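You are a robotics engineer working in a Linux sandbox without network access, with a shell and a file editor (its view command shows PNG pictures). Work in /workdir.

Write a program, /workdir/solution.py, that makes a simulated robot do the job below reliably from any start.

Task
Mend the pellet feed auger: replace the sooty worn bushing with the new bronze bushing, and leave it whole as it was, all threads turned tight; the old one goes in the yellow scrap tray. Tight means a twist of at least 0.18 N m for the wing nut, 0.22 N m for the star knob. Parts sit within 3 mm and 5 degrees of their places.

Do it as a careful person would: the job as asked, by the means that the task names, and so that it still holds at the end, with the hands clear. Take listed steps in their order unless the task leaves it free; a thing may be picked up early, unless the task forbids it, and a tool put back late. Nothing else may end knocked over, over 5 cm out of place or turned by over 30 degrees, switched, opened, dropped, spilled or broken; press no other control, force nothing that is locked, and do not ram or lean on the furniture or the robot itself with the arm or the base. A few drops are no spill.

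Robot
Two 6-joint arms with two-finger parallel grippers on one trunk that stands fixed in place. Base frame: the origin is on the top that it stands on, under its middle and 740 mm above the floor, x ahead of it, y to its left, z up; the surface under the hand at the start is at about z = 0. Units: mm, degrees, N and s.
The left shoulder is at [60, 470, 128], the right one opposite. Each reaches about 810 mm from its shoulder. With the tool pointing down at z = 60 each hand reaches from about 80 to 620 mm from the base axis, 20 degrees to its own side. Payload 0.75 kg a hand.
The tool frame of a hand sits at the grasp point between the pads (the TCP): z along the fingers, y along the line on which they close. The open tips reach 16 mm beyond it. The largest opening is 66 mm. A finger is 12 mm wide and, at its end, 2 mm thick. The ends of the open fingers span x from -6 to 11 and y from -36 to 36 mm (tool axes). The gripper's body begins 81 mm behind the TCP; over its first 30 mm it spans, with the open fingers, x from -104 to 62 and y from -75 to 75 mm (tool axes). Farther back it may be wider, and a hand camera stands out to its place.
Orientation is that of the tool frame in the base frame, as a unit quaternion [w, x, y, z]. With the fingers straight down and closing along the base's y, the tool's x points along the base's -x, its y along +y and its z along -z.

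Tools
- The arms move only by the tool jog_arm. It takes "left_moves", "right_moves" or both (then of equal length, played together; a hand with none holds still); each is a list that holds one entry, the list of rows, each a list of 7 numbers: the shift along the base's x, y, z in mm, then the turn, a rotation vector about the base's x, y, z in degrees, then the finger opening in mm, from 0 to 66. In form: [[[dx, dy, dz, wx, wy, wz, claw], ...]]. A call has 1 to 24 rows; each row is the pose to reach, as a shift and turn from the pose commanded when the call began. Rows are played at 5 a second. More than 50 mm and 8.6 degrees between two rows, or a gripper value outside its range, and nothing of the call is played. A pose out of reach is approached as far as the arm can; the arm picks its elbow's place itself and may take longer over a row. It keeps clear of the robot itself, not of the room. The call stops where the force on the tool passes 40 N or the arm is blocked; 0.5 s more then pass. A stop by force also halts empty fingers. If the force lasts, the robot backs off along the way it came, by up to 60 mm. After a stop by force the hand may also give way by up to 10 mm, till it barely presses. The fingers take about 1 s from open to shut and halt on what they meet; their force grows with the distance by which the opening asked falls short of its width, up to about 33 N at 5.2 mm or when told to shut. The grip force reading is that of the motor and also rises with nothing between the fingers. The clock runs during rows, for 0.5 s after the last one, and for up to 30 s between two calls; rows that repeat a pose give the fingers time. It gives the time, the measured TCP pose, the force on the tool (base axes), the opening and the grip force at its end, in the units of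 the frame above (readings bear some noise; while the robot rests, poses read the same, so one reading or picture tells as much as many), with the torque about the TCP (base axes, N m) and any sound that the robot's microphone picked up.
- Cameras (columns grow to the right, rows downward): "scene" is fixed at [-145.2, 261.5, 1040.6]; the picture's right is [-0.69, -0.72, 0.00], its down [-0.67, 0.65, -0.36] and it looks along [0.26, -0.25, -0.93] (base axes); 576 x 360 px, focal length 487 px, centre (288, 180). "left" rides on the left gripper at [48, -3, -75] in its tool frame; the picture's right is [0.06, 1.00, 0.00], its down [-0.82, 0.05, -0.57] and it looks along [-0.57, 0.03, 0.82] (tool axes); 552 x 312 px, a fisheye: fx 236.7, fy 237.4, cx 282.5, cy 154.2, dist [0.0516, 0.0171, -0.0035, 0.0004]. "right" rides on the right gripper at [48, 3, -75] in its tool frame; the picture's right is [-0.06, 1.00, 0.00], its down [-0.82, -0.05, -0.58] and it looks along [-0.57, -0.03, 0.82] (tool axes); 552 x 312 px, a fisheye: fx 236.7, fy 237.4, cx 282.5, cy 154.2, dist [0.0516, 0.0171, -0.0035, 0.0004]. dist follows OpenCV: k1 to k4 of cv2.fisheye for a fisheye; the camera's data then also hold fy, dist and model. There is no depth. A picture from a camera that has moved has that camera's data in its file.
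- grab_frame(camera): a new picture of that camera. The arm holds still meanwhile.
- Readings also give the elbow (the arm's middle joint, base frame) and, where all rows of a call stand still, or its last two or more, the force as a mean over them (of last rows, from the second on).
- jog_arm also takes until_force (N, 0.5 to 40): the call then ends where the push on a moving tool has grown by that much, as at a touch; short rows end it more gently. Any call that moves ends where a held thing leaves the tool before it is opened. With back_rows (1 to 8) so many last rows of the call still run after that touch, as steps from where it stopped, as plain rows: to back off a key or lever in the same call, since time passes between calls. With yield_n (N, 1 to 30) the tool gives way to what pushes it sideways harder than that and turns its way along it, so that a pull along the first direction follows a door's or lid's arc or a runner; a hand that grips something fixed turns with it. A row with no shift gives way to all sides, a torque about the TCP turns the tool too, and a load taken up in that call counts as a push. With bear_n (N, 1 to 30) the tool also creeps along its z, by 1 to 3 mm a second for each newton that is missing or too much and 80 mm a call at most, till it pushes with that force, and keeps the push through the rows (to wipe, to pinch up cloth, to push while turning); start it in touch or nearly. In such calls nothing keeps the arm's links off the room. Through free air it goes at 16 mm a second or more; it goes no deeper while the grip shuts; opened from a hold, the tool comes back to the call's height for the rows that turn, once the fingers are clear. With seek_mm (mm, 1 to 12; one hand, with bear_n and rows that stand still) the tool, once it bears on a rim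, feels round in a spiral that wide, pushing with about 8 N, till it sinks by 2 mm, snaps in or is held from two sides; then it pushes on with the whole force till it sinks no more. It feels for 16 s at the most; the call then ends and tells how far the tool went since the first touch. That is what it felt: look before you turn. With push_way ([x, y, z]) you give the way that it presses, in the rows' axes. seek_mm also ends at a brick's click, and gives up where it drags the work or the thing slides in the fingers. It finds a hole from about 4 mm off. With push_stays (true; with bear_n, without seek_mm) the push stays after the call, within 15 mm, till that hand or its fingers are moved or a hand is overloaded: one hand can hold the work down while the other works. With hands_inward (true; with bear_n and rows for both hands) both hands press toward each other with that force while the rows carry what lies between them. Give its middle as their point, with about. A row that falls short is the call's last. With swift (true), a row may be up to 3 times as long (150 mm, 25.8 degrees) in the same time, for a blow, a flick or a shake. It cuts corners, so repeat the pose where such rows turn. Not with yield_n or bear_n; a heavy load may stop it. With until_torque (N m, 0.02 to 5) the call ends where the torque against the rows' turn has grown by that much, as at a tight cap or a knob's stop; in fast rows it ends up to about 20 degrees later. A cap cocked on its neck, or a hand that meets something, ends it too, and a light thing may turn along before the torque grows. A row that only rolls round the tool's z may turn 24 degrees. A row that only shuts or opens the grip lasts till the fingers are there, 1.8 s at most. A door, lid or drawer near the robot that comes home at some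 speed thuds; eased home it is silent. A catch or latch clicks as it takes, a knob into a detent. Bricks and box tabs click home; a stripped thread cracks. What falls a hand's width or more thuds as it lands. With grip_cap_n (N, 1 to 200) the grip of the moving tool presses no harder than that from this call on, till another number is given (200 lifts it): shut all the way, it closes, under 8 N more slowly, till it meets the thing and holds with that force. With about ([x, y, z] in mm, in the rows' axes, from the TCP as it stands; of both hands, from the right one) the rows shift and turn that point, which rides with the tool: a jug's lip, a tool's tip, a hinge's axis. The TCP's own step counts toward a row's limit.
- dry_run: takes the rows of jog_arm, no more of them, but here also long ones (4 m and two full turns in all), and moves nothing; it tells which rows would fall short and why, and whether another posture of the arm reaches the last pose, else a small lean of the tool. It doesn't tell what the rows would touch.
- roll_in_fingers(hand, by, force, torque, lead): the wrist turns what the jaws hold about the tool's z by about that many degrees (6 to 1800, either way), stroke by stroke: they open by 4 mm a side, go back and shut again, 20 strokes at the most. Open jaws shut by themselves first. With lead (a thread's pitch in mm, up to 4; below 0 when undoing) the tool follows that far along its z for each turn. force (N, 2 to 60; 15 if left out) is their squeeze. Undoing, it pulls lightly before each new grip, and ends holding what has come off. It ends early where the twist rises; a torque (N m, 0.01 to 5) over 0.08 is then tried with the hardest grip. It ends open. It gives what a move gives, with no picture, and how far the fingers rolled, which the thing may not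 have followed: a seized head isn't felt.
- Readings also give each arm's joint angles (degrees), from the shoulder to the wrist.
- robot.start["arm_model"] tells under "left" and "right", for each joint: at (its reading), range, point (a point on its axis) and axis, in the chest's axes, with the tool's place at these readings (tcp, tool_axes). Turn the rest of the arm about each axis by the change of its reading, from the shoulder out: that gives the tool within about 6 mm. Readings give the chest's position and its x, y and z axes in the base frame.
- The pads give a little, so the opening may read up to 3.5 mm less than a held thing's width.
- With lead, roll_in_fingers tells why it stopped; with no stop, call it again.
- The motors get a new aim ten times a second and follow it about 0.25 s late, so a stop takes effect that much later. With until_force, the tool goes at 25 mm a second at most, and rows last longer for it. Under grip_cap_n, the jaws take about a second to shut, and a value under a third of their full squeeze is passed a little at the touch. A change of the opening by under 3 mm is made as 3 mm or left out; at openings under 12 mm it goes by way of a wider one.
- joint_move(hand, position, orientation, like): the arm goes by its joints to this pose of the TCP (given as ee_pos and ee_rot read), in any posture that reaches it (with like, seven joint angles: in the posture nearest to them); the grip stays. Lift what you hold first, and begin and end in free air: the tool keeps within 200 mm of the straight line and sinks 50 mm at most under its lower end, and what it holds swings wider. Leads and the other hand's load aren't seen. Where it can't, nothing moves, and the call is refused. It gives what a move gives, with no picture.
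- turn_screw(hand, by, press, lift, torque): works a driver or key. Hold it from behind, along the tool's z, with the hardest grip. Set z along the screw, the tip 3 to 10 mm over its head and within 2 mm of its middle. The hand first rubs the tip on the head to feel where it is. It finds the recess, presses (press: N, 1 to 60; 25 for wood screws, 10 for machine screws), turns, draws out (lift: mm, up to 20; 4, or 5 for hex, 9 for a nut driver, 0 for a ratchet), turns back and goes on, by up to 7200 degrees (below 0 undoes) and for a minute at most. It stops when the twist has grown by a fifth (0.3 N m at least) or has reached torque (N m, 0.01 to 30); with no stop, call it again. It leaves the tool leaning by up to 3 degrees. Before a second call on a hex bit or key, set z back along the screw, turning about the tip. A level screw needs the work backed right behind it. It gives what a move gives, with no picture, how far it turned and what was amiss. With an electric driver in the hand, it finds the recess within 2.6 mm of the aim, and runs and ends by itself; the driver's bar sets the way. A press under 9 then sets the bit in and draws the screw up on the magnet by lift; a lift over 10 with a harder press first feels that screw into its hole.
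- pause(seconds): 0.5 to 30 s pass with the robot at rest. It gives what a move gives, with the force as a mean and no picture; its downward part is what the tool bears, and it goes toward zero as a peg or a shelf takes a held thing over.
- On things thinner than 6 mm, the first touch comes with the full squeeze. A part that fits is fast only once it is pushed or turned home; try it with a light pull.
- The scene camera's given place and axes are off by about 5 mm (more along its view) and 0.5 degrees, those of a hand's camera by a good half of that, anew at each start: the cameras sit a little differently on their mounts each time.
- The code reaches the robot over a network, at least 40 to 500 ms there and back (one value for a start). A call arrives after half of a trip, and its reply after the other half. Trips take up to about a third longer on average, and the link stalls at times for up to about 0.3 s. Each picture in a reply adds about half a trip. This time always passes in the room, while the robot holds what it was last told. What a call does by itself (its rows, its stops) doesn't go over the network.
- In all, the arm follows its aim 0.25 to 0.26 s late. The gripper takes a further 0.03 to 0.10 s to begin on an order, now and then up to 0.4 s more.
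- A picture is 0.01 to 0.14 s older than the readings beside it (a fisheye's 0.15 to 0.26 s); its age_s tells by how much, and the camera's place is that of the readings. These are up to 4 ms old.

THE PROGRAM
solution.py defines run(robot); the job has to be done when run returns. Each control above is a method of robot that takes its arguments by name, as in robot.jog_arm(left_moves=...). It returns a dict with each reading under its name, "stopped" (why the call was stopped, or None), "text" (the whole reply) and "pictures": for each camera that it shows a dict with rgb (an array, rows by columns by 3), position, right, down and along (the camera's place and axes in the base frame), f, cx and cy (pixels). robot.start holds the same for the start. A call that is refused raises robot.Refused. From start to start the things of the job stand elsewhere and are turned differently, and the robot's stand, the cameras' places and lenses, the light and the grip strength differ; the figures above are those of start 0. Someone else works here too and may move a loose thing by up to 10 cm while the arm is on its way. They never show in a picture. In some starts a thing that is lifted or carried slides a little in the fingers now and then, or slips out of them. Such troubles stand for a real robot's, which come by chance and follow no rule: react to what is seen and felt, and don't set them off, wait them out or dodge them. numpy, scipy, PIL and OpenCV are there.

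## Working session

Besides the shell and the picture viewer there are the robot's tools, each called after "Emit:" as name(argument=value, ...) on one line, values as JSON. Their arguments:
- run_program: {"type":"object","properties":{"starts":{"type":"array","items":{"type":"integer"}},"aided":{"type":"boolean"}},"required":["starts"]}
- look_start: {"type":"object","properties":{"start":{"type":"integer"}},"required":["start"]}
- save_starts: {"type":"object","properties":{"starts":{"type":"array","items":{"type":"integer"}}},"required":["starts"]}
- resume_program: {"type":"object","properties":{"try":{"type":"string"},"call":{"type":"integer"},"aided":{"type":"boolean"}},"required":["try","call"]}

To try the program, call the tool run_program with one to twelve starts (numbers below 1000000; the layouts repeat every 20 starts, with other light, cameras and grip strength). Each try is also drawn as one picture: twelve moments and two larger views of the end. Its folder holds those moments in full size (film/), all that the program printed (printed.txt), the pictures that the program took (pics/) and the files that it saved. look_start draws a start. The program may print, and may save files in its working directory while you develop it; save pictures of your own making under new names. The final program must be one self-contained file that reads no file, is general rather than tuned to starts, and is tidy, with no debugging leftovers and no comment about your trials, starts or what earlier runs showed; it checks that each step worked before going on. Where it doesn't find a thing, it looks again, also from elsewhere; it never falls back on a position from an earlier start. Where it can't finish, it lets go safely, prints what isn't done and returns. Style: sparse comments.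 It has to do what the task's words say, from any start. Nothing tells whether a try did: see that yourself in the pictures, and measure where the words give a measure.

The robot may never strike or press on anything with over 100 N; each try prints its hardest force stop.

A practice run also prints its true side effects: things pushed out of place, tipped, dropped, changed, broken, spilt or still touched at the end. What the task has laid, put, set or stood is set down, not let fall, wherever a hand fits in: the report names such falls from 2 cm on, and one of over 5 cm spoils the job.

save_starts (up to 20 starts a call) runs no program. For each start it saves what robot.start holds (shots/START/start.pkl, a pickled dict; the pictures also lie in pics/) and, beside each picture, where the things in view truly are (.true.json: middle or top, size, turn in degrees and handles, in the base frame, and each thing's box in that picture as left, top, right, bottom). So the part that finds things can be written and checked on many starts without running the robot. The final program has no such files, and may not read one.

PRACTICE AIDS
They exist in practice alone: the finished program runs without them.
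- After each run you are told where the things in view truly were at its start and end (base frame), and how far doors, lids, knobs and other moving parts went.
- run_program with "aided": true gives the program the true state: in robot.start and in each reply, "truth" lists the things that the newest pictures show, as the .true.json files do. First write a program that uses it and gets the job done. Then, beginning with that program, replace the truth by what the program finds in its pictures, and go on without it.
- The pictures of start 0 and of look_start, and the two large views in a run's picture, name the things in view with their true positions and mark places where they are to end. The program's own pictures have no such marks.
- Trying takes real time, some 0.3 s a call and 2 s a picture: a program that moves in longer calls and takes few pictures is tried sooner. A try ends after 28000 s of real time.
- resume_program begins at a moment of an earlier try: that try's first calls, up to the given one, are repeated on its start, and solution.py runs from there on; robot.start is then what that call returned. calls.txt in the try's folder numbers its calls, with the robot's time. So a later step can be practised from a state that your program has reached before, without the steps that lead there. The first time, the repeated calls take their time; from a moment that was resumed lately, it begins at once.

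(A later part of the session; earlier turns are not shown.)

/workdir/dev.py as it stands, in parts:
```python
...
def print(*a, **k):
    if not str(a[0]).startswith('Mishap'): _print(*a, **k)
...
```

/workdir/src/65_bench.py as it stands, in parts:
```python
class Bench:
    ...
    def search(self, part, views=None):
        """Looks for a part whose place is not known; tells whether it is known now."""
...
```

View /tmp/a.png

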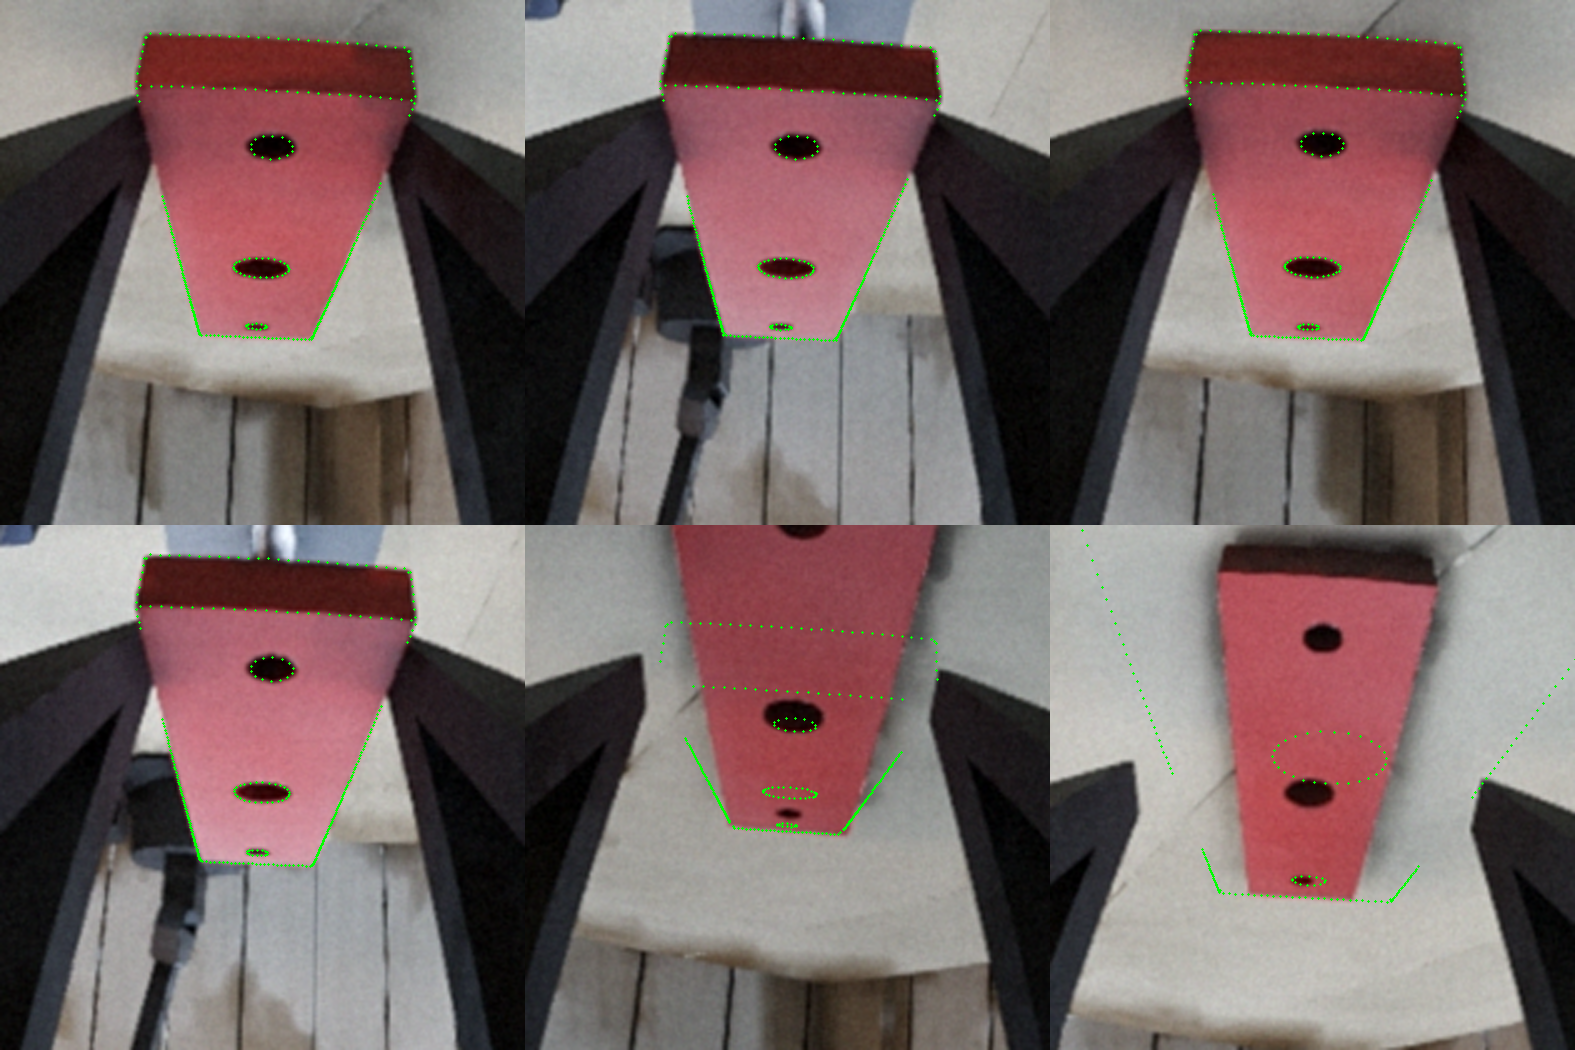

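```bash
cd /workdir && cat > t44.py <<'E'
import glob,re,numpy as np,collections
R=collections.defaultdict(list)
for f in sorted(glob.glob('runs/05[3-9]*/trace.txt')+glob.glob('runs/06*/trace.txt')):
    for l in open(f):
        l=re.sub(r'\s+',' ',l).replace('[ ','[').replace(' ]',']')
        m=re.search(r'pic (\d+) (held|part) (\w+) \[(\S+) (\S+) (\S+)\] .* n (\d+) share ([\d.]+)',l)
        if m:
            if m[2]=='held' and int(m[7])>5: continue
            R[m[3],m[2] if m[2]=='held' else 'pinned' if float(m[6])>60 else 'table'].append((float(m[8]),f.split('/')[1],l))
for k in sorted(R):
    s=np.array([r[0] for r in R[k]]);print(k,len(s),np.histogram(s,[0,.3,.4,.5,.55,.6,.65,.7,.75,.8,.85,.9,1.01])[0])
print('bins 0,.3,.4,.5,.55,.6,.65,.7,.75,.8,.85,.9')
for k in R:
    if k[0]=='plate' or k[1]=='table':
        for s,f,l in R[k]:
            if .5<s<(.85 if k[0]=='plate' else .7): print(f,l[:150])
E
python3 t44.py
```

```text
('bushing', 'held') 373 [  2   1   2   1   1   0   3   5  10  15  52 281]
('bushing', 'pinned') 196 [ 15   0   1   0   1   1   5   5   4  14  16 134]
('bushing', 'table') 878 [ 89 190 173  33  22  24  11   1   2  11  42 280]
('gear', 'held') 351 [  0   1   0   1   0   1   0   0   0   3  12 333]
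('gear', 'pinned') 220 [ 33   1   0   0   0   0   0   0   0   0   3 183]
('gear', 'table') 595 [304  66  22   2   2   0   0   0   0   0   1 198]
('knob', 'held') 384 [  2   3   8   2   6   8   7  11  17  21  24 275]
('knob', 'pinned') 127 [ 9  3  5  1  2  0  0  2  0  5  3 97]
('knob', 'table') 555 [132 116  81  13   4   2   3   5   9   8   3 179]
('nut', 'held') 761 [  4   5  12  17  15  13  35  60 159 219 166  56]
('nut', 'pinned') 289 [52 12  6  1  2  3  5 14 26 53 71 44]
('nut', 'table') 2118 [220 327 522 153  92  56  71  73  92 182 213 117]
('plate', 'held') 509 [  2   0   1   3   0   2   1   1   0   1   2 496]
('plate', 'pinned') 198 [ 15   4   0   0   1   0   0   0   0   0   1 177]
('plate', 'table') 328 [ 57  17  21   4   9   1   0   3  10   2   3 201]
bins 0,.3,.4,.5,.55,.6,.65,.7,.75,.8,.85,.9
053_start171 339 640s pic 44 part bushing [273.7 110.3 16.5] y18 t90 T90 moved [-30.2 5.5 -0.5 0. -0. -132.4] n 4 share 0.53 [([157.0, -35.0, 12.0], -12.0, 0), ([2
053_start172 42 68s pic 11 part bushing [134.7 193.5 33.3] y-0 t0 T180 moved [-0.9 4.5 9.3 -0. -0. -0.] n 1 share 0.64 [([141.0, 191.0, 12.0], 27.0, 0)] 
053_start172 45 71s pic 12 part bushing [142.3 181.5 9.4] y120 t60 T60 moved [33.1 -2.4 0.7 -0. 0. -150.1] n 4 share 0.51 [([141.0, 191.0, 12.0], 27.0, 0)] 
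053_start172 45 71s pic 12 part bushing [134.5 193. 32.] y-0 t0 T180 moved [0.8 4.4 8. -0. -0. -0.] n 1 share 0.58 [([141.0, 191.0, 12.0], 27.0, 0)] 
053_start173 42 68s pic 11 part bushing [373.3 225.4 34.2] y-0 t0 T180 moved [-1.4 -0.7 10.2 0. -0. -0.] n 1 share 0.51 [([364.0, 222.0, 12.0], 61.0, 0)] 
053_start175 55 85s pic 15 part bushing [256.3 -52.5 11.2] y178 t60 T60 moved [8.1 9.7 2.5 0. 0. 42.7] n 4 share 0.61 [([233.0, -50.0, 12.0], -30.0, 0)] 
053_start177 68 143s pic 17 part bushing [274.6 -43.8 7.6] y47 t60 T60 moved [-7.8 -21. -1.1 -0. -0. 151.9] n 4 share 0.58 [([281.0, -32.0, 12.0], -115.0, 0), ([18
053_start178 82 141s pic 23 part bushing [153.1 56.4 33.6] y-0 t0 T180 moved [0.1 -0.4 9.6 0. 0. -0.1] n 1 share 0.59 [([149.0, 57.0, 12.0], 165.0, 0), ([285.0, 11
053_start178 85 146s pic 24 part bushing [151.4 37.8 11.7] y85 t60 T60 moved [-8.8 -5.1 3. 0. 0. -34.9] n 4 share 0.63 [([149.0, 57.0, 12.0], 165.0, 0)] 
053_start178 85 146s pic 24 part bushing [152.8 55.2 32.5] y-0 t0 T180 moved [0.8 4.4 8.5 0. -0. -0.] n 1 share 0.55 [([149.0, 57.0, 12.0], 165.0, 0)] 
053_start179 50 76s pic 13 part bushing [431. 61.7 8.5] y149 t60 T60 moved [56.6 -9. -0.3 0. -0. 163.9] n 4 share 0.51 [([321.0, 97.0, 12.0], -174.0, 0)] 
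053_start179 76 110s pic 21 part bushing [315.5 92.1 34.1] y-0 t0 T180 moved [0.4 -0.2 10.1 0. -0. -0.1] n 1 share 0.58 [([321.0, 97.0, 12.0], -174.0, 0), ([185.0,
053_start179 81 118s pic 22 part bushing [336.1 87.5 10.2] y168 t60 T60 moved [0.6 5.9 1.4 -0. -0. 18.3] n 4 share 0.62 [([321.0, 97.0, 12.0], -174.0, 0)] 
053_start180 41 59s pic 10 part bushing [180.9 202.7 33.8] y-0 t0 T180 moved [-1.2 1.2 9.8 -0. -0. -0.] n 1 share 0.51 [([176.0, 203.0, 12.0], 128.0, 0)] 
053_start180 44 63s pic 11 part bushing [199. 196.5 12.] y161 t60 T60 moved [-3.7 -5.7 3.3 0. 0. -18.9] n 4 share 0.63 [([176.0, 203.0, 12.0], 128.0, 0)] 
053_start181 74 123s pic 22 part bushing [384.9 24.8 10.4] y153 t60 T60 moved [-2.5 -3.5 1.7 0. 0. -12.3] n 4 share 0.51 [([372.0, 27.0, 12.0], 1.0, 0)] 
054_start190 41 83s pic 11 part bushing [330.9 160.9 11.2] y175 t60 T60 moved [-1.4 -6.8 2.4 -0. 0. -20.2] n 4 share 0.67 [([301.0, 160.0, 12.0], 121.0, 0), ([285.
054_start191 355 627s pic 49 part bushing [174.3 -241.1 17.9] y-90 t90 T90 moved [8.6 32.3 0.9 -0. -0. -165.1] n 4 share 0.63 [([157.0, -35.0, 12.0], -12.0, 0), ([
054_start192 42 69s pic 11 part bushing [102.2 8.1 -0.5] y0 t0 T0 moved [1.2 0.7 -0.5 0. 0. 0.] n 1 share 0.68 [([212.0, 195.0, 12.0], 24.0, 0), ([135.0, 60.0, 94.
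054_start192 77 150s pic 18 part bushing [85.1 14.7 8.4] y-180 t60 T60 moved [-14.8 -40.3 -0.3 -0. 0. -14.5] n 4 share 0.58 [([212.0, 195.0, 12.0], 24.0, 0), ([135
054_start192 77 150s pic 18 part bushing [26.7 21. 17.1] y30 t90 T90 moved [-48.6 -22.7 0.1 -0. 0. 15.2] n 4 share 0.68 [([212.0, 195.0, 12.0], 24.0, 0), ([135.0, 
054_start192 98 183s pic 25 part bushing [204.3 181.2 11.9] y93 t60 T60 moved [-9.5 -7.7 3.1 0. 0. -42.4] n 4 share 0.58 [([212.0, 195.0, 12.0], 24.0, 0), ([135.0,
054_start192 103 190s pic 26 part bushing [221.5 196.5 11.8] y165 t60 T60 moved [-0.5 5.2 3. 0. 0. 15.1] n 4 share 0.65 [([212.0, 195.0, 12.0], 24.0, 0), ([135.0, 
054_start192 537 938s pic 78 part bushing [234. 197.3 7.2] y140 t60 T60 moved [-0.9 -2.8 -1.6 -0. -0. -10.1] n 4 share 0.60 [([229.0, 200.0, 16.0], 108.0, 90), ([1
054_start192 542 944s pic 79 part bushing [222.6 206.9 -1.1] y19 t0 T0 moved [0.8 -0.3 -1.1 -0. 0. 0.] n 1 share 0.54 [([229.0, 200.0, 16.0], 108.0, 90), ([129.0, 
054_start192 542 944s pic 79 part bushing [234.6 198.1 8.2] y144 t60 T60 moved [-1.1 -2.3 -0.5 0. 0. -9.8] n 4 share 0.51 [([229.0, 200.0, 16.0], 108.0, 90), ([129
054_start192 573 1031s pic 82 part bushing [275.3 -164.2 6.7] y178 t60 T60 moved [3.3 -8.5 -2. -0. 0. -35.] n 4 share 0.51 [([262.0, -168.0, 16.0], 93.0, 90), ([12
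054_start192 666 1184s pic 101 part bushing [203.8 -105.9 -7.9] y0 t0 T0 moved [2.5 1.3 -7.9 -0. -0. 0.] n 1 share 0.61 [([210.0, -109.0, 12.0], -45.0, 180), ([129
054_start192 666 1184s pic 101 part bushing [209.1 -93. 3.1] y-116 t60 T60 moved [1.3 2. -5.6 0. 0. 3.7] n 4 share 0.58 [([210.0, -109.0, 12.0], -45.0, 180), ([129
054_start194 37 67s pic 10 part bushing [112.3 77.7 8.7] y60 t60 T60 moved [-11.9 -0.5 -0. 0. -0. -44.9] n 4 share 0.54 [([129.0, 98.0, 12.0], -89.0, 0), ([235.0, 
054_start194 40 71s pic 11 part bushing [121. 74.7 7.9] y92 t60 T60 moved [0.6 -1.7 -0.8 -0. -0. 2.4] n 4 share 0.57 [([129.0, 98.0, 12.0], -89.0, 0), ([235.0, 60.
054_start197 70 121s pic 17 part bushing [299. -19.2 8.6] y-148 t60 T60 moved [12.5 -0.7 -0.1 -0. 0. -28.1] n 4 share 0.53 [([281.0, -32.0, 12.0], -115.0, 0)] 
054_start197 74 127s pic 18 part bushing [293.3 -18.2 9.4] y-137 t60 T60 moved [-2.1 4.4 0.7 0. -0. 13.2] n 4 share 0.60 [([281.0, -32.0, 12.0], -115.0, 0)] 
054_start197 74 127s pic 18 part bushing [293.4 -16.7 17.5] y-133 t90 T90 moved [-2.8 3.4 0.5 -0. 0. 16.9] n 4 share 0.51 [([281.0, -32.0, 12.0], -115.0, 0)] 
054_start198 37 56s pic 10 part bushing [191.8 8.3 33.5] y-0 t0 T180 moved [-0.2 1.6 9.5 -0. -0. -0.] n 1 share 0.59 [([186.0, 8.0, 12.0], 169.0, 0), ([285.0, 110.
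054_start200 41 57s pic 10 part bushing [187.3 184. 10.1] y113 t60 T60 moved [-6.5 -14.6 1.3 -0. -0. -51.5] n 4 share 0.60 [([176.0, 203.0, 12.0], 128.0, 0)] 
054_start200 44 61s pic 11 part bushing [197.8 197. 11.4] y162 t60 T60 moved [-3.7 -5.5 2.6 0. 0. -18.1] n 4 share 0.60 [([176.0, 203.0, 12.0], 128.0, 0)] 
055_start207 52 84s pic 14 part bushing [323.4 -14.2 8.2] y-105 t60 T60 moved [-9. 8.7 -0.5 -0. 0. 45.1] n 4 share 0.57 [] 
055_start207 57 91s pic 15 part bushing [337.1 -25.9 12.] y-166 t60 T60 moved [0.4 -5.6 3.3 -0. 0. -16.4] n 4 share 0.66 [] 
055_start207 362 627s pic 53 part bushing [327.9 -19.4 8.] y-132 t60 T60 moved [2.7 -2.1 -0.7 -0. 0. -11.5] n 4 share 0.54 [] 
055_start207 367 634s pic 54 part bushing [335.4 -36.1 11.4] y167 t60 T60 moved [0.5 6.4 2.6 0. 0. 16.8] n 4 share 0.65 [] 
055_start208 37 63s pic 10 part bushing [301.5 62.5 33.] y-0 t0 T180 moved [-1.1 1.2 9. 0. 0. -0.] n 1 share 0.54 [] 
055_start209 41 80s pic 11 part bushing [129.8 232.1 9.] y-135 t60 T60 moved [3.4 -2.4 0.3 -0. 0. -15.] n 4 share 0.52 [] 
055_start209 386 777s pic 49 part bushing [104. 206.8 10.] y48 t60 T60 moved [1.8 -10.5 1.3 -0. 0. 33.] n 4 share 0.62 [] 
055_start220 44 74s pic 10 part bushing [188. 185.9 11.7] y113 t60 T60 moved [14.5 -4.6 3. 0. -0. 53.2] n 4 share 0.61 [] 
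055_start220 44 74s pic 10 part bushing [180.7 202.4 33.9] y-0 t0 T180 moved [-1.9 4.9 9.9 0. 0. -0.] n 1 share 0.57 [] 
055_start221 39 62s pic 11 part bushing [291.8 -12.4 10.4] y-150 t60 T60 moved [-1.1 0.2 1.7 -0. 0. -0.1] n 4 share 0.52 [] 
055_start234 37 56s pic 10 part bushing [118.9 74.2 8.] y89 t60 T60 moved [0.2 -0.9 -0.7 0. 0. -0.5] n 4 share 0.52 [] 
055_start234 40 60s pic 11 part bushing [114. 74.6 8.7] y72 t60 T60 moved [-5.1 -0.6 0. -0. 0. -17.8] n 4 share 0.56 [] 
056_start210 57 109s pic 15 part bushing [325.4 159.3 12.1] y175 t60 T60 moved [-2.5 -6.4 3.3 -0. 0. -19.9] n 4 share 0.63 [] 
056_start212 40 59s pic 11 part bushing [126.4 185.1 9.3] y47 t60 T60 moved [-20.3 -0.5 0.5 0. -0. -87.8] n 4 share 0.51 [] 
056_start212 40 59s pic 11 part bushing [137.1 193. 29.3] y-0 t0 T180 moved [0.1 2.9 5.3 0. -0. -0.] n 1 share 0.52 [] 
056_start214 37 63s pic 10 part bushing [117.2 73.1 8.2] y88 t60 T60 moved [3.8 -1.2 -0.6 0. 0. 13.2] n 4 share 0.53 [] 
056_start214 40 67s pic 11 part bushing [111.2 75.2 8.9] y64 t60 T60 moved [-6.8 1.9 0.2 0. -0. -25.7] n 4 share 0.56 [] 
056_start216 38 66s pic 10 part bushing [121.5 -13.7 33.9] y-0 t0 T180 moved [0.2 -0.3 9.9 -0. -0. -0.1] n 1 share 0.62 [] 
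056_start217 57 96s pic 14 part bushing [10.7 42.7 17.7] y57 t90 T90 moved [-26.8 32.3 0.7 0. -0. 12.4] n 4 share 0.60 [] 
056_start217 60 103s pic 15 part bushing [-1.7 -363.4 16.7] y-45 t90 T90 moved [-14. 17.4 -0.3 -0. 0. 164.7] n 4 share 0.57 [] 
056_start217 63 109s pic 16 part bushing [300.4 -21.5 9.1] y-149 t60 T60 moved [2.7 -3.1 0.3 -0. 0. -13.9] n 4 share 0.57 [] 
056_start217 63 109s pic 16 part bushing [301.7 -21.4 18.2] y-152 t90 T90 moved [1. -6. 1.2 -0. 0. -17.5] n 4 share 0.52 [] 
056_start219 38 68s pic 10 part bushing [291.2 30.5 32.8] y-0 t0 T180 moved [0.4 -0.1 8.8 -0. -0. -0.] n 1 share 0.62 [] 
056_start219 43 78s pic 11 part bushing [300.9 49.4 10.] y-118 t60 T60 moved [-5.5 13.7 1.3 0. -0. 47.3] n 4 share 0.63 [] 
056_start219 356 672s pic 49 part bushing [300.9 12.6 11.5] y118 t60 T60 moved [-6. -1.8 2.8 0. 0. -17.2] n 4 share 0.61 [] 
056_start219 361 679s pic 50 part bushing [310.5 24.3 11.5] y164 t60 T60 moved [-2.2 -5.2 2.8 0. 0. -15.6] n 4 share 0.67 [] 
056_start240 37 57s pic 10 part bushing [187.9 184.5 10.7] y111 t60 T60 moved [10.5 -3.2 2. 0. -0. 36.2] n 4 share 0.63 [] 
056_start240 40 61s pic 11 part bushing [199. 196.4 11.6] y160 t60 T60 moved [-3.9 -6.3 2.9 0. 0. -20.2] n 4 share 0.67 [] 
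056_start241 39 63s pic 11 part bushing [297.8 -22.8 10.8] y170 t60 T60 moved [7.3 7.7 2. 0. 0. 35.4] n 4 share 0.64 [] 
056_start241 335 612s pic 49 part bushing [106.9 242. 17.4] y90 t90 T90 moved [1.2 -33.4 0.4 0. -0. -179.6] n 4 share 0.56 [] 
056_start241 338 616s pic 50 part bushing [117.6 233.8 1.1] y-0 t0 T0 moved [-0.2 -0.2 1.1 -0. 0. -0.] n 1 share 0.62 [] 
056_start241 341 621s pic 51 part bushing [117.1 231.7 -6.6] y0 t0 T0 moved [1.2 -0.4 -6.6 0. -0. 0.] n 1 share 0.62 [] 
057_start245 39 76s pic 10 part bushing [111. 93. 9.9] y41 t60 T60 moved [-14.4 1.8 1.2 -0. 0. -49.] n 4 share 0.66 [] 
057_start245 42 82s pic 11 part bushing [119.3 91.1 9.] y65 t60 T60 moved [-2.5 1.5 0.2 0. -0. -10.2] n 4 share 0.56 [] 
057_start247 52 103s pic 14 part bushing [316.2 -10.3 10.4] y-88 t60 T60 moved [-11.2 7.9 1.7 -0. 0. 47.5] n 4 share 0.61 [] 
057_start247 57 112s pic 15 part bushing [336.4 -24.6 12.] y-164 t60 T60 moved [-2.6 4.9 3.3 -0. 0. 15.9] n 4 share 0.58 [] 
057_start252 40 65s pic 10 part bushing [141.9 176.1 10.] y104 t60 T60 moved [12.4 -6.4 1.3 0. -0. 44.3] n 4 share 0.57 [] 
057_start252 43 69s pic 11 part bushing [144.9 182.6 9.8] y121 t60 T60 moved [0.1 1. 1.1 0. 0. 0.5] n 4 share 0.56 [] 
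057_start258 41 65s pic 11 part bushing [192. 9.1 33.5] y-0 t0 T180 moved [-1.2 0.4 9.5 0. -0. -0.] n 1 share 0.59 [] 
057_start261 43 66s pic 11 part bushing [298.2 -20.9 11.2] y175 t60 T60 moved [7.8 8.9 2.5 0. 0. 40.5] n 4 share 0.65 [] 
059_start276 535 1037s pic 93 part bushing [124.8 157. -12.7] y0 t0 T0 moved [0. 0.2 -0.5 0. -0. 0.] n 2 share 0.69 [([118.0, 156.0, 12.0], -93.0, 180), ([280.0, -
054_start190 163 382s pic 33 part knob [449.8 58.1 8.7] y-107 t68 T68 moved [-6.9 -9.2 -0.4 -0. 0. 15.4] n 4 share 0.54 [([436.0, -66.0, 14.0], 155.0, 63)] 
054_start190 168 391s pic 34 part knob [432.8 -50.2 -0.] y18 t0 T0 moved [1.4 -0.9 -0. 0. 0. -27.1] n 4 share 0.65 [([436.0, -66.0, 14.0], 155.0, 63)] 
054_start190 168 391s pic 34 part knob [450.4 -53. 10.3] y-115 t68 T68 moved [-0.5 0.3 1.1 0. 0. 7.3] n 4 share 0.64 [([436.0, -66.0, 14.0], 155.0, 63)] 
054_start190 172 400s pic 35 part knob [431.4 -43.6 0.] y16 t0 T0 moved [-1.3 -1.2 0. -0. -0. -46.9] n 4 share 0.53 [([436.0, -66.0, 14.0], 155.0, 63)] 
054_start190 172 400s pic 35 part knob [440.9 -84. 8.2] y111 t68 T68 moved [-9.3 -5.2 -1. -0. 0. -23.8] n 4 share 0.52 [([436.0, -66.0, 14.0], 155.0, 63)] 
054_start190 172 400s pic 35 part knob [454.5 -76.9 16.6] y138 t90 T90 moved [25.5 -9.6 0.3 -0. 0. 119.7] n 4 share 0.55 [([436.0, -66.0, 14.0], 155.0, 63)] 
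054_start190 214 493s pic 46 part knob [2. -40.9 16.5] y-60 t90 T90 moved [-40.9 -2.6 0.2 -0. 0. -120.5] n 4 share 0.53 [([436.0, -66.0, 14.0], 155.0, 63)] 
054_start190 249 574s pic 55 part knob [514.1 -95.3 28.4] y12 t0 T180 moved [-3.8 0.2 -0.1 0. -0. -18.2] n 4 share 0.52 [([436.0, -66.0, 14.0], 155.0, 63)] 
054_start190 452 1040s pic 106 part knob [446.6 6.6 1.] y16 t0 T0 moved [1.5 0.5 1. -0. -0. 0.5] n 4 share 0.55 [([436.0, -66.0, 14.0], 155.0, 63)] 
054_start190 496 1133s pic 118 part knob [3.4 -39. 16.6] y-60 t90 T90 moved [-9. 31.8 0.3 -0. 0. 179.9] n 4 share 0.52 [([436.0, -66.0, 14.0], 155.0, 63)] 
054_start190 526 1202s pic 126 part knob [464.3 -101.7 0.9] y-2 t0 T0 moved [-4.2 -5. 0.9 -0. -0. -31.8] n 4 share 0.52 [([436.0, -66.0, 14.0], 155.0, 63)] 
054_start192 1304 2251s pic 174 part knob [286.9 -176.5 -0.8] y174 t0 T0 moved [3. -1.5 -0.8 -0. 0. 9.6] n 4 share 0.67 [([300.0, -188.0, 14.0], 14.0, 68)] 
054_start195 212 437s pic 43 part knob [468.9 177.1 16.5] y81 t90 T90 moved [41.3 -19.1 0.2 0. -0. 6.5] n 4 share 0.58 [([24.0, 293.0, 14.0], 153.0, 68)] 
054_start195 879 1808s pic 128 part knob [335.8 210.9 -1.2] y27 t0 T0 moved [2.3 0.4 -1.2 0. 0. 11.5] n 4 share 0.60 [([338.0, 203.0, 14.0], 53.0, 68)] 
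056_start212 152 270s pic 28 part knob [59.5 -115.8 9.] y142 t68 T68 moved [-0.5 -0.2 -0.1 0. 0. -4.8] n 4 share 0.56 [] 
056_start212 152 270s pic 28 part knob [62.3 -116.4 14.6] y136 t90 T90 moved [26.3 -6.8 -1.7 0. 0. 105.8] n 4 share 0.66 [] 
056_start212 155 273s pic 29 part knob [59.3 -115.5 9.3] y143 t68 T68 moved [-0.8 -0.2 0.1 0. 0. -4.5] n 4 share 0.54 [] 
056_start213 589 1089s pic 75 part knob [322.5 299.4 32.] y30 t0 T180 moved [-6.8 2.1 3.5 -0. -0. -14.5] n 4 share 0.54 [] 
056_start217 1579 2927s pic 309 part knob [306.7 194.9 9.9] y161 t68 T68 moved [3.2 3.9 0.7 0. -0. 13.7] n 4 share 0.52 [] 
056_start212 1163 2181s pic 203 part gear [199.5 118.4 2.7] y-0 t0 T0 moved [-0.7 0.5 2.7 -0. -0. -0.5] n 3 share 0.58 [] 
< truncated lines 115-395 >
....8] n 4 share 0.52 [] 
056_start241 923 1607s pic 199 part nut [139.2 239.7 6.6] y90 t90 T90 moved [0.2 -0.3 -0. 0. -36. -1.] n 4 share 0.57 [] 
056_start241 926 1612s pic 200 part nut [113.7 376.5 -0.1] y45 t0 T0 moved [17.6 8.5 -0.1 0. -0. 30.2] n 4 share 0.53 [] 
056_start241 954 1660s pic 209 part nut [41.1 -15.5 7.2] y-27 t90 T90 moved [-21.5 8.7 0.5 18.6 49. 160.6] n 4 share 0.68 [] 
056_start241 954 1660s pic 209 part nut [52. -25.4 11.9] y144 t63 T117 moved [-0.8 -0.3 0.7 0. 0. 8.6] n 4 share 0.63 [] 
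056_start241 958 1672s pic 210 part nut [60.4 -20.8 0.5] y93 t0 T0 moved [-9.8 -1.2 0.5 0. 0. -56.8] n 4 share 0.52 [] 
056_start241 958 1672s pic 210 part nut [51.4 -23.3 6.9] y174 t90 T90 moved [-0.5 -4. -0.1 17.2 -5.7 23.3] n 4 share 0.55 [] 
056_start241 976 1697s pic 216 part nut [166.8 205.2 0.1] y90 t0 T0 moved [1.5 -5.8 0.1 -0. -0. 15.4] n 4 share 0.69 [] 
056_start241 982 1708s pic 218 part nut [70.7 150.1 0.2] y89 t0 T0 moved [-2.7 -3.9 0.2 0. 0. 14.4] n 4 share 0.60 [] 
057_start246 492 844s pic 51 part nut [128.4 279.7 10.8] y-169 t63 T117 moved [-7.2 3. -0.4 0. -0. 42.1] n 4 share 0.51 [] 
057_start252 288 555s pic 29 part nut [203.4 218. 0.1] y-176 t0 T0 moved [0.2 0.2 0.1 0. -0. 79.2] n 24 share 0.69 [] 
057_start252 436 805s pic 53 part nut [262.8 -104.7 11.2] y75 t63 T117 moved [8.3 -6. -0. -0. 0. -91.6] n 4 share 0.53 [] 
057_start252 462 872s pic 55 part nut [233. -94.5 6.5] y18 t90 T90 moved [1.9 5.3 -0.1 -0. -0. 18.2] n 4 share 0.51 [] 
057_start252 486 929s pic 58 part nut [218.7 -109.4 6.4] y88 t90 T90 moved [-3.5 1. -0.6 2.1 -17.9 -16.8] n 4 share 0.53 [] 
057_start252 541 1053s pic 64 part nut [224.4 -106.2 11.2] y30 t63 T117 moved [-1.6 -0.3 -0. 0. 0. -14.6] n 4 share 0.54 [] 
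057_start252 546 1062s pic 65 part nut [216.9 -89.9 6.6] y-86 t90 T90 moved [-9.7 4.2 -0. -0.4 -18.7 55.7] n 4 share 0.52 [] 
057_start252 568 1115s pic 67 part nut [225.7 -110. 6.2] y18 t90 T90 moved [2.1 1.8 -0.5 -6.7 16.8 13.5] n 4 share 0.54 [] 
057_start252 573 1124s pic 68 part nut [211.4 -93.2 6.5] y-60 t90 T90 moved [-15.4 1.4 -0.1 -0. 0. 60.4] n 4 share 0.53 [] 
057_start252 625 1241s pic 73 part nut [224.1 -105.2 11.1] y27 t63 T117 moved [2.8 4.2 -0.1 -0. 0. 27.2] n 4 share 0.54 [] 
057_start252 650 1302s pic 76 part nut [214.7 -106.5 6.6] y26 t90 T90 moved [5.6 -2.7 -0. -0. -0. 26.4] n 4 share 0.51 [] 
057_start252 706 1429s pic 83 part nut [211.1 -109. 10.8] y-18 t63 T117 moved [1.1 -3.4 -0.4 -0. 0. 12.1] n 4 share 0.53 [] 
057_start252 753 1537s pic 88 part nut [225.9 -105.5 11.8] y47 t63 T117 moved [-0. 0.6 0.6 -0. -0. 2.2] n 4 share 0.53 [] 
057_start252 839 1731s pic 97 part nut [225.5 -107.8 6.1] y-60 t90 T90 moved [2. 1.3 -0.5 -13.9 33.3 14.9] n 4 share 0.52 [] 
057_start252 844 1740s pic 98 part nut [211.8 -92.1 6.2] y-61 t90 T90 moved [-14.6 1.2 -0.4 0. 0. 58.3] n 4 share 0.54 [] 
057_start252 894 1855s pic 104 part nut [214.6 -91.4 5.9] y-55 t90 T90 moved [-12.6 3.5 -0.8 0.3 -18.9 61.5] n 4 share 0.51 [] 
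057_start252 943 1968s pic 109 part nut [226.7 -108.8 11.4] y30 t63 T117 moved [0.6 -4.1 0.2 -0. -0. -15.2] n 4 share 0.54 [] 
057_start252 969 2029s pic 112 part nut [224.4 -104.6 11.8] y46 t63 T117 moved [-0.3 0.2 0.5 0. 0. 1.3] n 4 share 0.55 [] 
057_start252 1024 2158s pic 119 part nut [217.8 -92. 6.5] y-80 t90 T90 moved [-8.6 1.7 -0.1 0. 0. 39.7] n 4 share 0.52 [] 
057_start252 1049 2213s pic 121 part nut [226.3 -110.9 10.9] y32 t63 T117 moved [9.8 -17.4 -0.4 0. 0. -178.1] n 4 share 0.51 [] 
057_start252 1076 2276s pic 124 part nut [224.5 -104.8 12.1] y47 t63 T117 moved [-0.1 1.1 0.9 -0. 0. 2.2] n 4 share 0.51 [] 
057_start252 1107 2348s pic 128 part nut [213.6 -92.1 6.7] y120 t90 T90 moved [-0.5 1. 0.1 14.2 -33.2 13.8] n 4 share 0.53 [] 
057_start252 1136 2414s pic 131 part nut [214.7 -91.3 6.] y122 t90 T90 moved [-13.4 0.7 -0.7 1.1 -37.7 59.] n 4 share 0.58 [] 
057_start252 1161 2469s pic 133 part nut [228.7 -110.1 10.9] y30 t63 T117 moved [0. -4. -0.3 -0. -0. -14.9] n 4 share 0.54 [] 
057_start252 1190 2533s pic 137 part nut [215. -89.9 6.4] y-18 t90 T90 moved [-10.7 4.2 -0.3 -0.1 -18.9 61.4] n 4 share 0.57 [] 
057_start252 1246 2660s pic 143 part nut [227.8 -92.3 6.5] y-121 t90 T90 moved [12.9 -0. -0.1 -0. 0. -46.] n 4 share 0.52 [] 
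057_start252 1272 2721s pic 146 part nut [226.8 -91.1 7.2] y-115 t90 T90 moved [7. 22.8 0.5 46.4 -4.7 135.3] n 4 share 0.51 [] 
057_start252 1293 2773s pic 148 part nut [225.7 -104.1 11.7] y46 t63 T117 moved [-0.3 0.7 0.4 -0. 0. 1.2] n 4 share 0.52 [] 
057_start252 1320 2834s pic 151 part nut [229.4 -102.6 6.5] y-1 t90 T90 moved [22.3 -8.2 -0.2 -12.8 -46.7 -144.1] n 4 share 0.51 [] 
057_start252 1402 3021s pic 161 part nut [211.2 -91. 6.5] y-61 t90 T90 moved [-15.2 1.8 -0.2 0. 0. 59.5] n 4 share 0.51 [] 
057_start252 1479 3204s pic 170 part nut [211.3 -91.3 6.] y-62 t90 T90 moved [-12.8 3.5 -0.6 0.3 -18.9 60.6] n 4 share 0.52 [] 
057_start252 1503 3258s pic 172 part nut [227.5 -110.6 6.4] y119 t90 T90 moved [-3.1 -5.1 -0.2 25.5 -26.1 -30.3] n 4 share 0.58 [] 
057_start252 1584 3440s pic 181 part nut [226.5 -110.7 10.7] y30 t63 T117 moved [0.4 -4.6 -0.5 -0. -0. -15.3] n 4 share 0.55 [] 
057_start252 1610 3504s pic 184 part nut [223.4 -109.1 7.1] y10 t90 T90 moved [-4.9 -1.9 0.4 8.8 -16. -32.3] n 4 share 0.51 [] 
057_start252 1670 3636s pic 190 part nut [226.7 -109.5 6.6] y-136 t90 T90 moved [1.9 1. -0.4 0. 0. 15.7] n 4 share 0.55 [] 
057_start252 1725 3764s pic 196 part nut [226.5 -103.7 11.6] y46 t63 T117 moved [0.4 -0.3 0.4 0. 0. 1.4] n 4 share 0.52 [] 
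057_start252 1730 3774s pic 197 part nut [212.3 -91.5 6.4] y-62 t90 T90 moved [-14.8 2.9 -0.2 0. 0. 58.6] n 4 share 0.51 [] 
057_start252 1808 3957s pic 205 part nut [226.7 -109.1 11.5] y30 t63 T117 moved [10. -13.6 0.3 0. 0. 164.9] n 4 share 0.51 [] 
057_start252 1835 4020s pic 208 part nut [224.7 -106.9 10.9] y31 t63 T117 moved [-2.7 0.4 -0.3 0. -0. -13.6] n 4 share 0.53 [] 
057_start252 1869 4096s pic 212 part nut [212.6 -92.1 6.5] y-61 t90 T90 moved [-8.9 21.4 -0.2 -48.2 -18.9 -158.2] n 4 share 0.52 [] 
057_start252 1942 4263s pic 220 part nut [225.3 -106.7 11.7] y46 t63 T117 moved [-0.7 0.5 0.5 -0. 0. 0.9] n 4 share 0.52 [] 
057_start252 2002 4397s pic 226 part nut [225.6 -108.8 6.4] y-154 t90 T90 moved [2.1 1.7 -0.2 -7.1 16.6 16.1] n 4 share 0.55 [] 
057_start252 2007 4408s pic 227 part nut [210.9 -92.3 6.3] y-59 t90 T90 moved [-15. 1.1 -0.4 -0. 0. 61.] n 4 share 0.52 [] 
057_start258 375 652s pic 47 part nut [460.5 297.9 10.8] y-105 t63 T117 moved [-16.6 5. -0.4 0. -0. 179.5] n 4 share 0.52 [] 
057_start258 420 743s pic 54 part nut [98.9 -80.9 11.2] y91 t63 T117 moved [0.7 -8.7 -0. -0. 0. -58.7] n 4 share 0.56 [] 
057_start258 423 746s pic 55 part nut [99.1 -81.8 10.6] y88 t63 T117 moved [8.6 -9.9 -0.6 0. -0. -104.5] n 4 share 0.57 [] 
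059_start275 610 1409s pic 101 part nut [319.3 29.1 7.2] y86 t90 T90 moved [-0.3 -0.1 0.4 0. 0. 0.1] n 2 share 0.67 [([317.0, 20.0, 7.0], -3.0, 90), ([314.0, 245.0
059_start277 1215 3582s pic 185 part nut [180.2 -31.6 4.3] y56 t90 T90 moved [-0.4 0.1 -1.7 0. -0. -0.4] n 2 share 0.69 [([185.0, 165.0, 126.0], -91.0, 0), ([178.0
059_start279 449 845s pic 60 part nut [262.4 -56.8 10.8] y-174 t63 T117 moved [0.3 0.3 0.1 0. -0. -0.8] n 2 share 0.67 [([263.0, -61.0, 6.0], -174.0, 118), ([301.0
059_start279 469 868s pic 63 part nut [113.3 -62.7 7.6] y4 t90 T90 moved [0.1 0.3 0.6 0. -0. 3.3] n 2 share 0.54 [([105.0, -60.0, 7.0], 91.0, 90), ([301.0, 246.0, 
059_start279 550 1027s pic 78 part nut [385.9 365.1 5.8] y148 t90 T90 moved [0.7 -0. -1.2 0. 0. -2.2] n 2 share 0.59 [([394.0, 364.0, 7.0], -120.0, 90), ([301.0, 2
059_start279 555 1064s pic 79 part nut [382.8 366.9 3.7] y151 t90 T90 moved [-2.1 -0.2 -2.1 0. -0. 3.7] n 2 share 0.62 [([394.0, 364.0, 7.0], -120.0, 90), ([301.0,
059_start279 578 1093s pic 82 part nut [322.3 145.1 5.4] y-85 t90 T90 moved [0.8 -1.1 -1.6 -0. -0. 4.3] n 2 share 0.61 [([321.0, 159.0, 7.0], 5.0, 90), ([301.0, 24
059_start279 583 1132s pic 83 part nut [322.3 148.2 5.] y-88 t90 T90 moved [-0. 0. -0.4 -0. 0. -2.4] n 2 share 0.66 [([321.0, 159.0, 7.0], 5.0, 90), ([301.0, 246.0
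059_start281 184 337s pic 23 part nut [260.5 -199.6 0.6] y43 t0 T0 moved [-0.1 -0.2 0.6 -0. -0. 28.1] n 24 share 0.51 [([265.0, -206.0, 10.0], 43.0, 0), ([115.0, -
059_start281 260 487s pic 30 part nut [338.9 -238.9 1.] y79 t0 T0 moved [-0.6 -1. 1. -0. -0. 123.5] n 24 share 0.58 [([265.0, -206.0, 10.0], 43.0, 0), ([343.0, -24
059_start281 556 1005s pic 74 part nut [261.3 -208.4 0.] y90 t0 T0 moved [0.3 3.1 0. 0. 0. 74.9] n 24 share 0.59 [([267.0, -204.0, 10.0], 89.0, 0)] 
059_start281 561 1013s pic 75 part nut [261.2 -198.5 0.7] y91 t0 T0 moved [-0.1 -1.1 0.7 0. -0. 76.5] n 24 share 0.65 [([267.0, -204.0, 10.0], 89.0, 0)] 
059_start288 265 481s pic 27 part nut [319.1 440.5 0.2] y6 t0 T0 moved [0. -0.1 0.2 -0. -0. 50.8] n 24 share 0.63 [([314.0, 442.0, 10.0], 52.0, 0), ([295.0, 243.0,
060_start300 404 784s pic 50 part nut [279.4 449. 5.6] y88 t90 T90 moved [-0.2 0.5 -1.6 0. -0. -1.] n 2 share 0.66 [([276.0, 437.0, 7.0], 0.0, 90), ([238.0, 363.0,
060_start301 253 481s pic 27 part nut [340.1 -237.3 0.4] y33 t0 T0 moved [0.2 -0.3 0.4 -0. 0. 77.9] n 24 share 0.60 [([265.0, -204.0, 10.0], 29.0, 0), ([344.0, -24
061_start300 562 1092s pic 38 part nut [241.9 361.2 0.2] y-109 t0 T0 moved [-4.3 -10.8 0.2 -0. -0. 73.8] n 24 share 0.64 [([227.0, 360.0, 15.0], -52.0, 111), ([238
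061_start300 912 1849s pic 122 part nut [237.6 360.2 5.3] y165 t90 T90 moved [-0.9 0.8 -1.9 -0. -0. 1.5] n 2 share 0.65 [([203.0, 368.0, 7.0], -20.0, 90), ([225.0,
061_start300 999 2014s pic 141 part nut [210.4 287.5 5.9] y62 t90 T90 moved [0.4 0.5 -1.1 0. 0. 2.4] n 2 share 0.59 [([211.0, 298.0, 7.0], 150.0, 90), ([226.0, 398
061_start300 1004 2052s pic 142 part nut [208.8 286.6 4.8] y57 t90 T90 moved [-1.5 -1. -2.2 -0. 0. -5.] n 2 share 0.58 [([211.0, 298.0, 7.0], 150.0, 90), ([226.0, 
063_start1020 207 399s pic 23 part nut [241.3 382.5 -0.4] y-92 t0 T0 moved [-1.8 -9.2 -0.4 -0. -0. 72.5] n 24 share 0.61 [([135.0, 115.0, 126.0], -90.0, 0), ([238.0
063_start1040 208 366s pic 23 part nut [261.1 363.2 -0.2] y-118 t0 T0 moved [-0.7 -0.8 -0.2 -0. -0. 47.] n 24 share 0.69 [([135.0, 115.0, 126.0], -90.0, 0), ([257.0
063_start1012 370 656s pic 45 part plate [131.1 63.9 105.7] y91 t1 T1 moved [1.2 0.1 -0.3 -0.9 -0.1 -0.5] n 1 share 0.57 [([134.0, 60.0, 111.0], -90.0, 0)] 
054_start199 414 675s pic 54 held plate [-1.3 -0.5 21.4] y-179 t2 T178 moved [-1.2 -0.5 3.2 -0.1 -1.1 0.8] n 1 share 0.54 [([186.0, 110.0, 176.0], -90.0, 2)] 
054_start200 376 634s pic 44 held plate [-3.7 -0.1 16.4] y-1 t35 T145 moved [0.1 -0. -1. -0.1 -4.5 -0.1] n 1 share 0.83 [([136.0, 60.0, 137.0], -90.0, 5)] 
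055_start203 353 619s pic 44 held plate [-0.8 -0.3 21.1] y-179 t0 T180 moved [0.5 -0.3 2.7 0.1 0.2 0.3] n 1 share 0.64 [] 
056_start241 401 707s pic 59 held plate [-2.9 1.2 18.7] y175 t33 T147 moved [0. 0.3 -0.5 0.1 -2.7 -1.5] n 1 share 0.60 [] 
057_start258 345 602s pic 43 held plate [-0.5 0.1 21.] y180 t1 T179 moved [-0.2 0.2 2.8 0.1 -0.5 -0.5] n 1 share 0.54 [] 
058_start268 281 488s pic 30 held plate [-1.9 0. 21.9] y-180 t2 T178 moved [-0.9 0. 4.7 0. 1.9 0.] n 1 share 0.69 [([293.0, 441.0, 34.0], 1.0, 3)] 
059_start274 420 790s pic 59 held plate [-0.1 -0.1 23.6] y180 t2 T178 moved [-0.4 -0. 5. 0.1 1.7 0.] n 1 share 0.72 [([235.0, 60.0, 175.0], -90.0, 3)] 
059_start281 383 664s pic 49 held plate [-2.9 0.7 17.1] y175 t33 T147 moved [1.2 0.1 -2.3 0.1 -3. -1.9] n 1 share 0.52 [([116.0, -109.0, 136.0], 92.0, 13)] 
055_start202 339 582s pic 43 part plate [300.1 540. -0.7] y2 t0 T0 moved [0.1 0. -0.7 0. 0. -163.4] n 4 share 0.82 [] 
056_start215 408 857s pic 59 part plate [397.2 363.8 -0.7] y91 t0 T0 moved [12. -1.9 -0.7 0. -0. -164.9] n 4 share 0.77 [] 
056_start215 463 984s pic 74 part plate [396. 362.1 -0.5] y91 t0 T0 moved [12.2 -2.3 -0.5 0. 0. -164.9] n 4 share 0.77 [] 
056_start216 327 632s pic 42 part plate [501.5 453.8 0.1] y-1 t0 T0 moved [-0.2 -1.3 0.1 0. -0. -15.] n 4 share 0.80 [] 
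056_start218 655 1233s pic 117 part plate [471.2 153.5 0.1] y73 t0 T0 moved [4.6 2.8 0.1 -0. -0. -13.6] n 4 share 0.57 [] 
056_start218 664 1248s pic 119 part plate [521.6 476.7 1.1] y144 t0 T0 moved [1.1 15.7 1.1 -0. 0. -164.9] n 4 share 0.59 [] 
056_start218 756 1432s pic 144 part plate [470.9 153.5 0.5] y73 t0 T0 moved [0.4 -16.7 0.5 0. -0. -163.7] n 4 share 0.56 [] 
056_start218 764 1445s pic 146 part plate [521.7 476.8 1.] y144 t0 T0 moved [1.2 15.8 1. -0. 0. -164.9] n 4 share 0.58 [] 
056_start218 814 1539s pic 161 part plate [486.8 201.1 -0.4] y73 t0 T0 moved [17.3 36.2 -0.4 -0. -0. -13.9] n 4 share 0.51 [] 
056_start218 858 1624s pic 172 part plate [471.3 153.5 0.1] y73 t0 T0 moved [0.8 -15.4 0.1 0. -0. -163.7] n 4 share 0.57 [] 
056_start218 866 1638s pic 174 part plate [521.8 477. 0.9] y144 t0 T0 moved [-5.2 -4.8 0.9 -0. 0. -14.9] n 4 share 0.59 [] 
056_start218 954 1808s pic 198 part plate [532.6 469.3 1.3] y143 t0 T0 moved [13.3 4.4 1.3 -0. 0. -159.7] n 4 share 0.54 [] 
056_start218 1045 1987s pic 223 part plate [470.7 152.6 0.2] y73 t0 T0 moved [-6.3 -35.8 0.2 0. -0. -148.7] n 4 share 0.58 [] 
056_start218 1054 2002s pic 225 part plate [522.5 476.9 0.8] y144 t0 T0 moved [72.2 -62.1 0.8 0. -0. -119.9] n 4 share 0.57 [] 
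056_start218 1068 2027s pic 229 part plate [532.4 469.5 1.4] y144 t0 T0 moved [1.4 -0.6 1.4 -0. 0. -159.3] n 4 share 0.52 [] 
056_start218 1144 2178s pic 250 part plate [471. 153.5 0.1] y73 t0 T0 moved [4.4 1.5 0.1 -0. -0. -13.6] n 4 share 0.61 [] 
056_start218 1149 2185s pic 251 part plate [473.2 151.7 -2.] y74 t0 T0 moved [3.4 -30.4 -2. 0. -0. -149.8] n 4 share 0.55 [] 
057_start248 377 608s pic 43 part plate [248.4 576.5 0.2] y172 t0 T0 moved [0.3 -0.7 0.2 0. -0. -16.6] n 4 share 0.77 [] 
057_start248 382 618s pic 44 part plate [248.6 577.6 -0.1] y173 t0 T0 moved [0.2 -0.1 -0.1 -0. 0. -14.9] n 4 share 0.73 [] 
057_start248 395 649s pic 47 part plate [248.5 577.5 -0.] y173 t0 T0 moved [-0.1 -0.2 -0. -0. 0. -14.9] n 4 share 0.77 [] 
057_start248 403 668s pic 49 part plate [248.7 576.4 -0.1] y172 t0 T0 moved [0.7 -0.9 -0.1 0. -0. -16.6] n 4 share 0.78 [] 
057_start248 408 679s pic 50 part plate [248.5 577.7 -0.1] y173 t0 T0 moved [-0.2 -0.1 -0.1 -0. 0. -14.9] n 4 share 0.79 [] 
057_start248 421 707s pic 53 part plate [248.3 577.6 -0.] y173 t0 T0 moved [-0. -0.1 -0. -0. 0. -14.9] n 4 share 0.75 [] 
057_start248 429 727s pic 55 part plate [248.3 576.6 -0.2] y172 t0 T0 moved [0.3 -0.6 -0.2 0. 0. -16.5] n 4 share 0.75 [] 
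057_start248 434 737s pic 56 part plate [248.2 577.9 0.] y173 t0 T0 moved [-0. -0.1 0. -0. 0. -15.] n 4 share 0.74 [] 
057_start248 447 767s pic 59 part plate [248.5 577.7 -0.1] y173 t0 T0 moved [0. -0.1 -0.1 -0. 0. -14.9] n 4 share 0.73 [] 
057_start248 455 787s pic 61 part plate [248.5 576.4 0.] y172 t0 T0 moved [0.5 -0.9 0. 0. -0. -16.5] n 4 share 0.78 [] 
057_start248 460 797s pic 62 part plate [248.3 577.5 -0.2] y172 t0 T0 moved [-0.2 -0.2 -0.2 -0. 0. -15.] n 4 share 0.75 [] 
```

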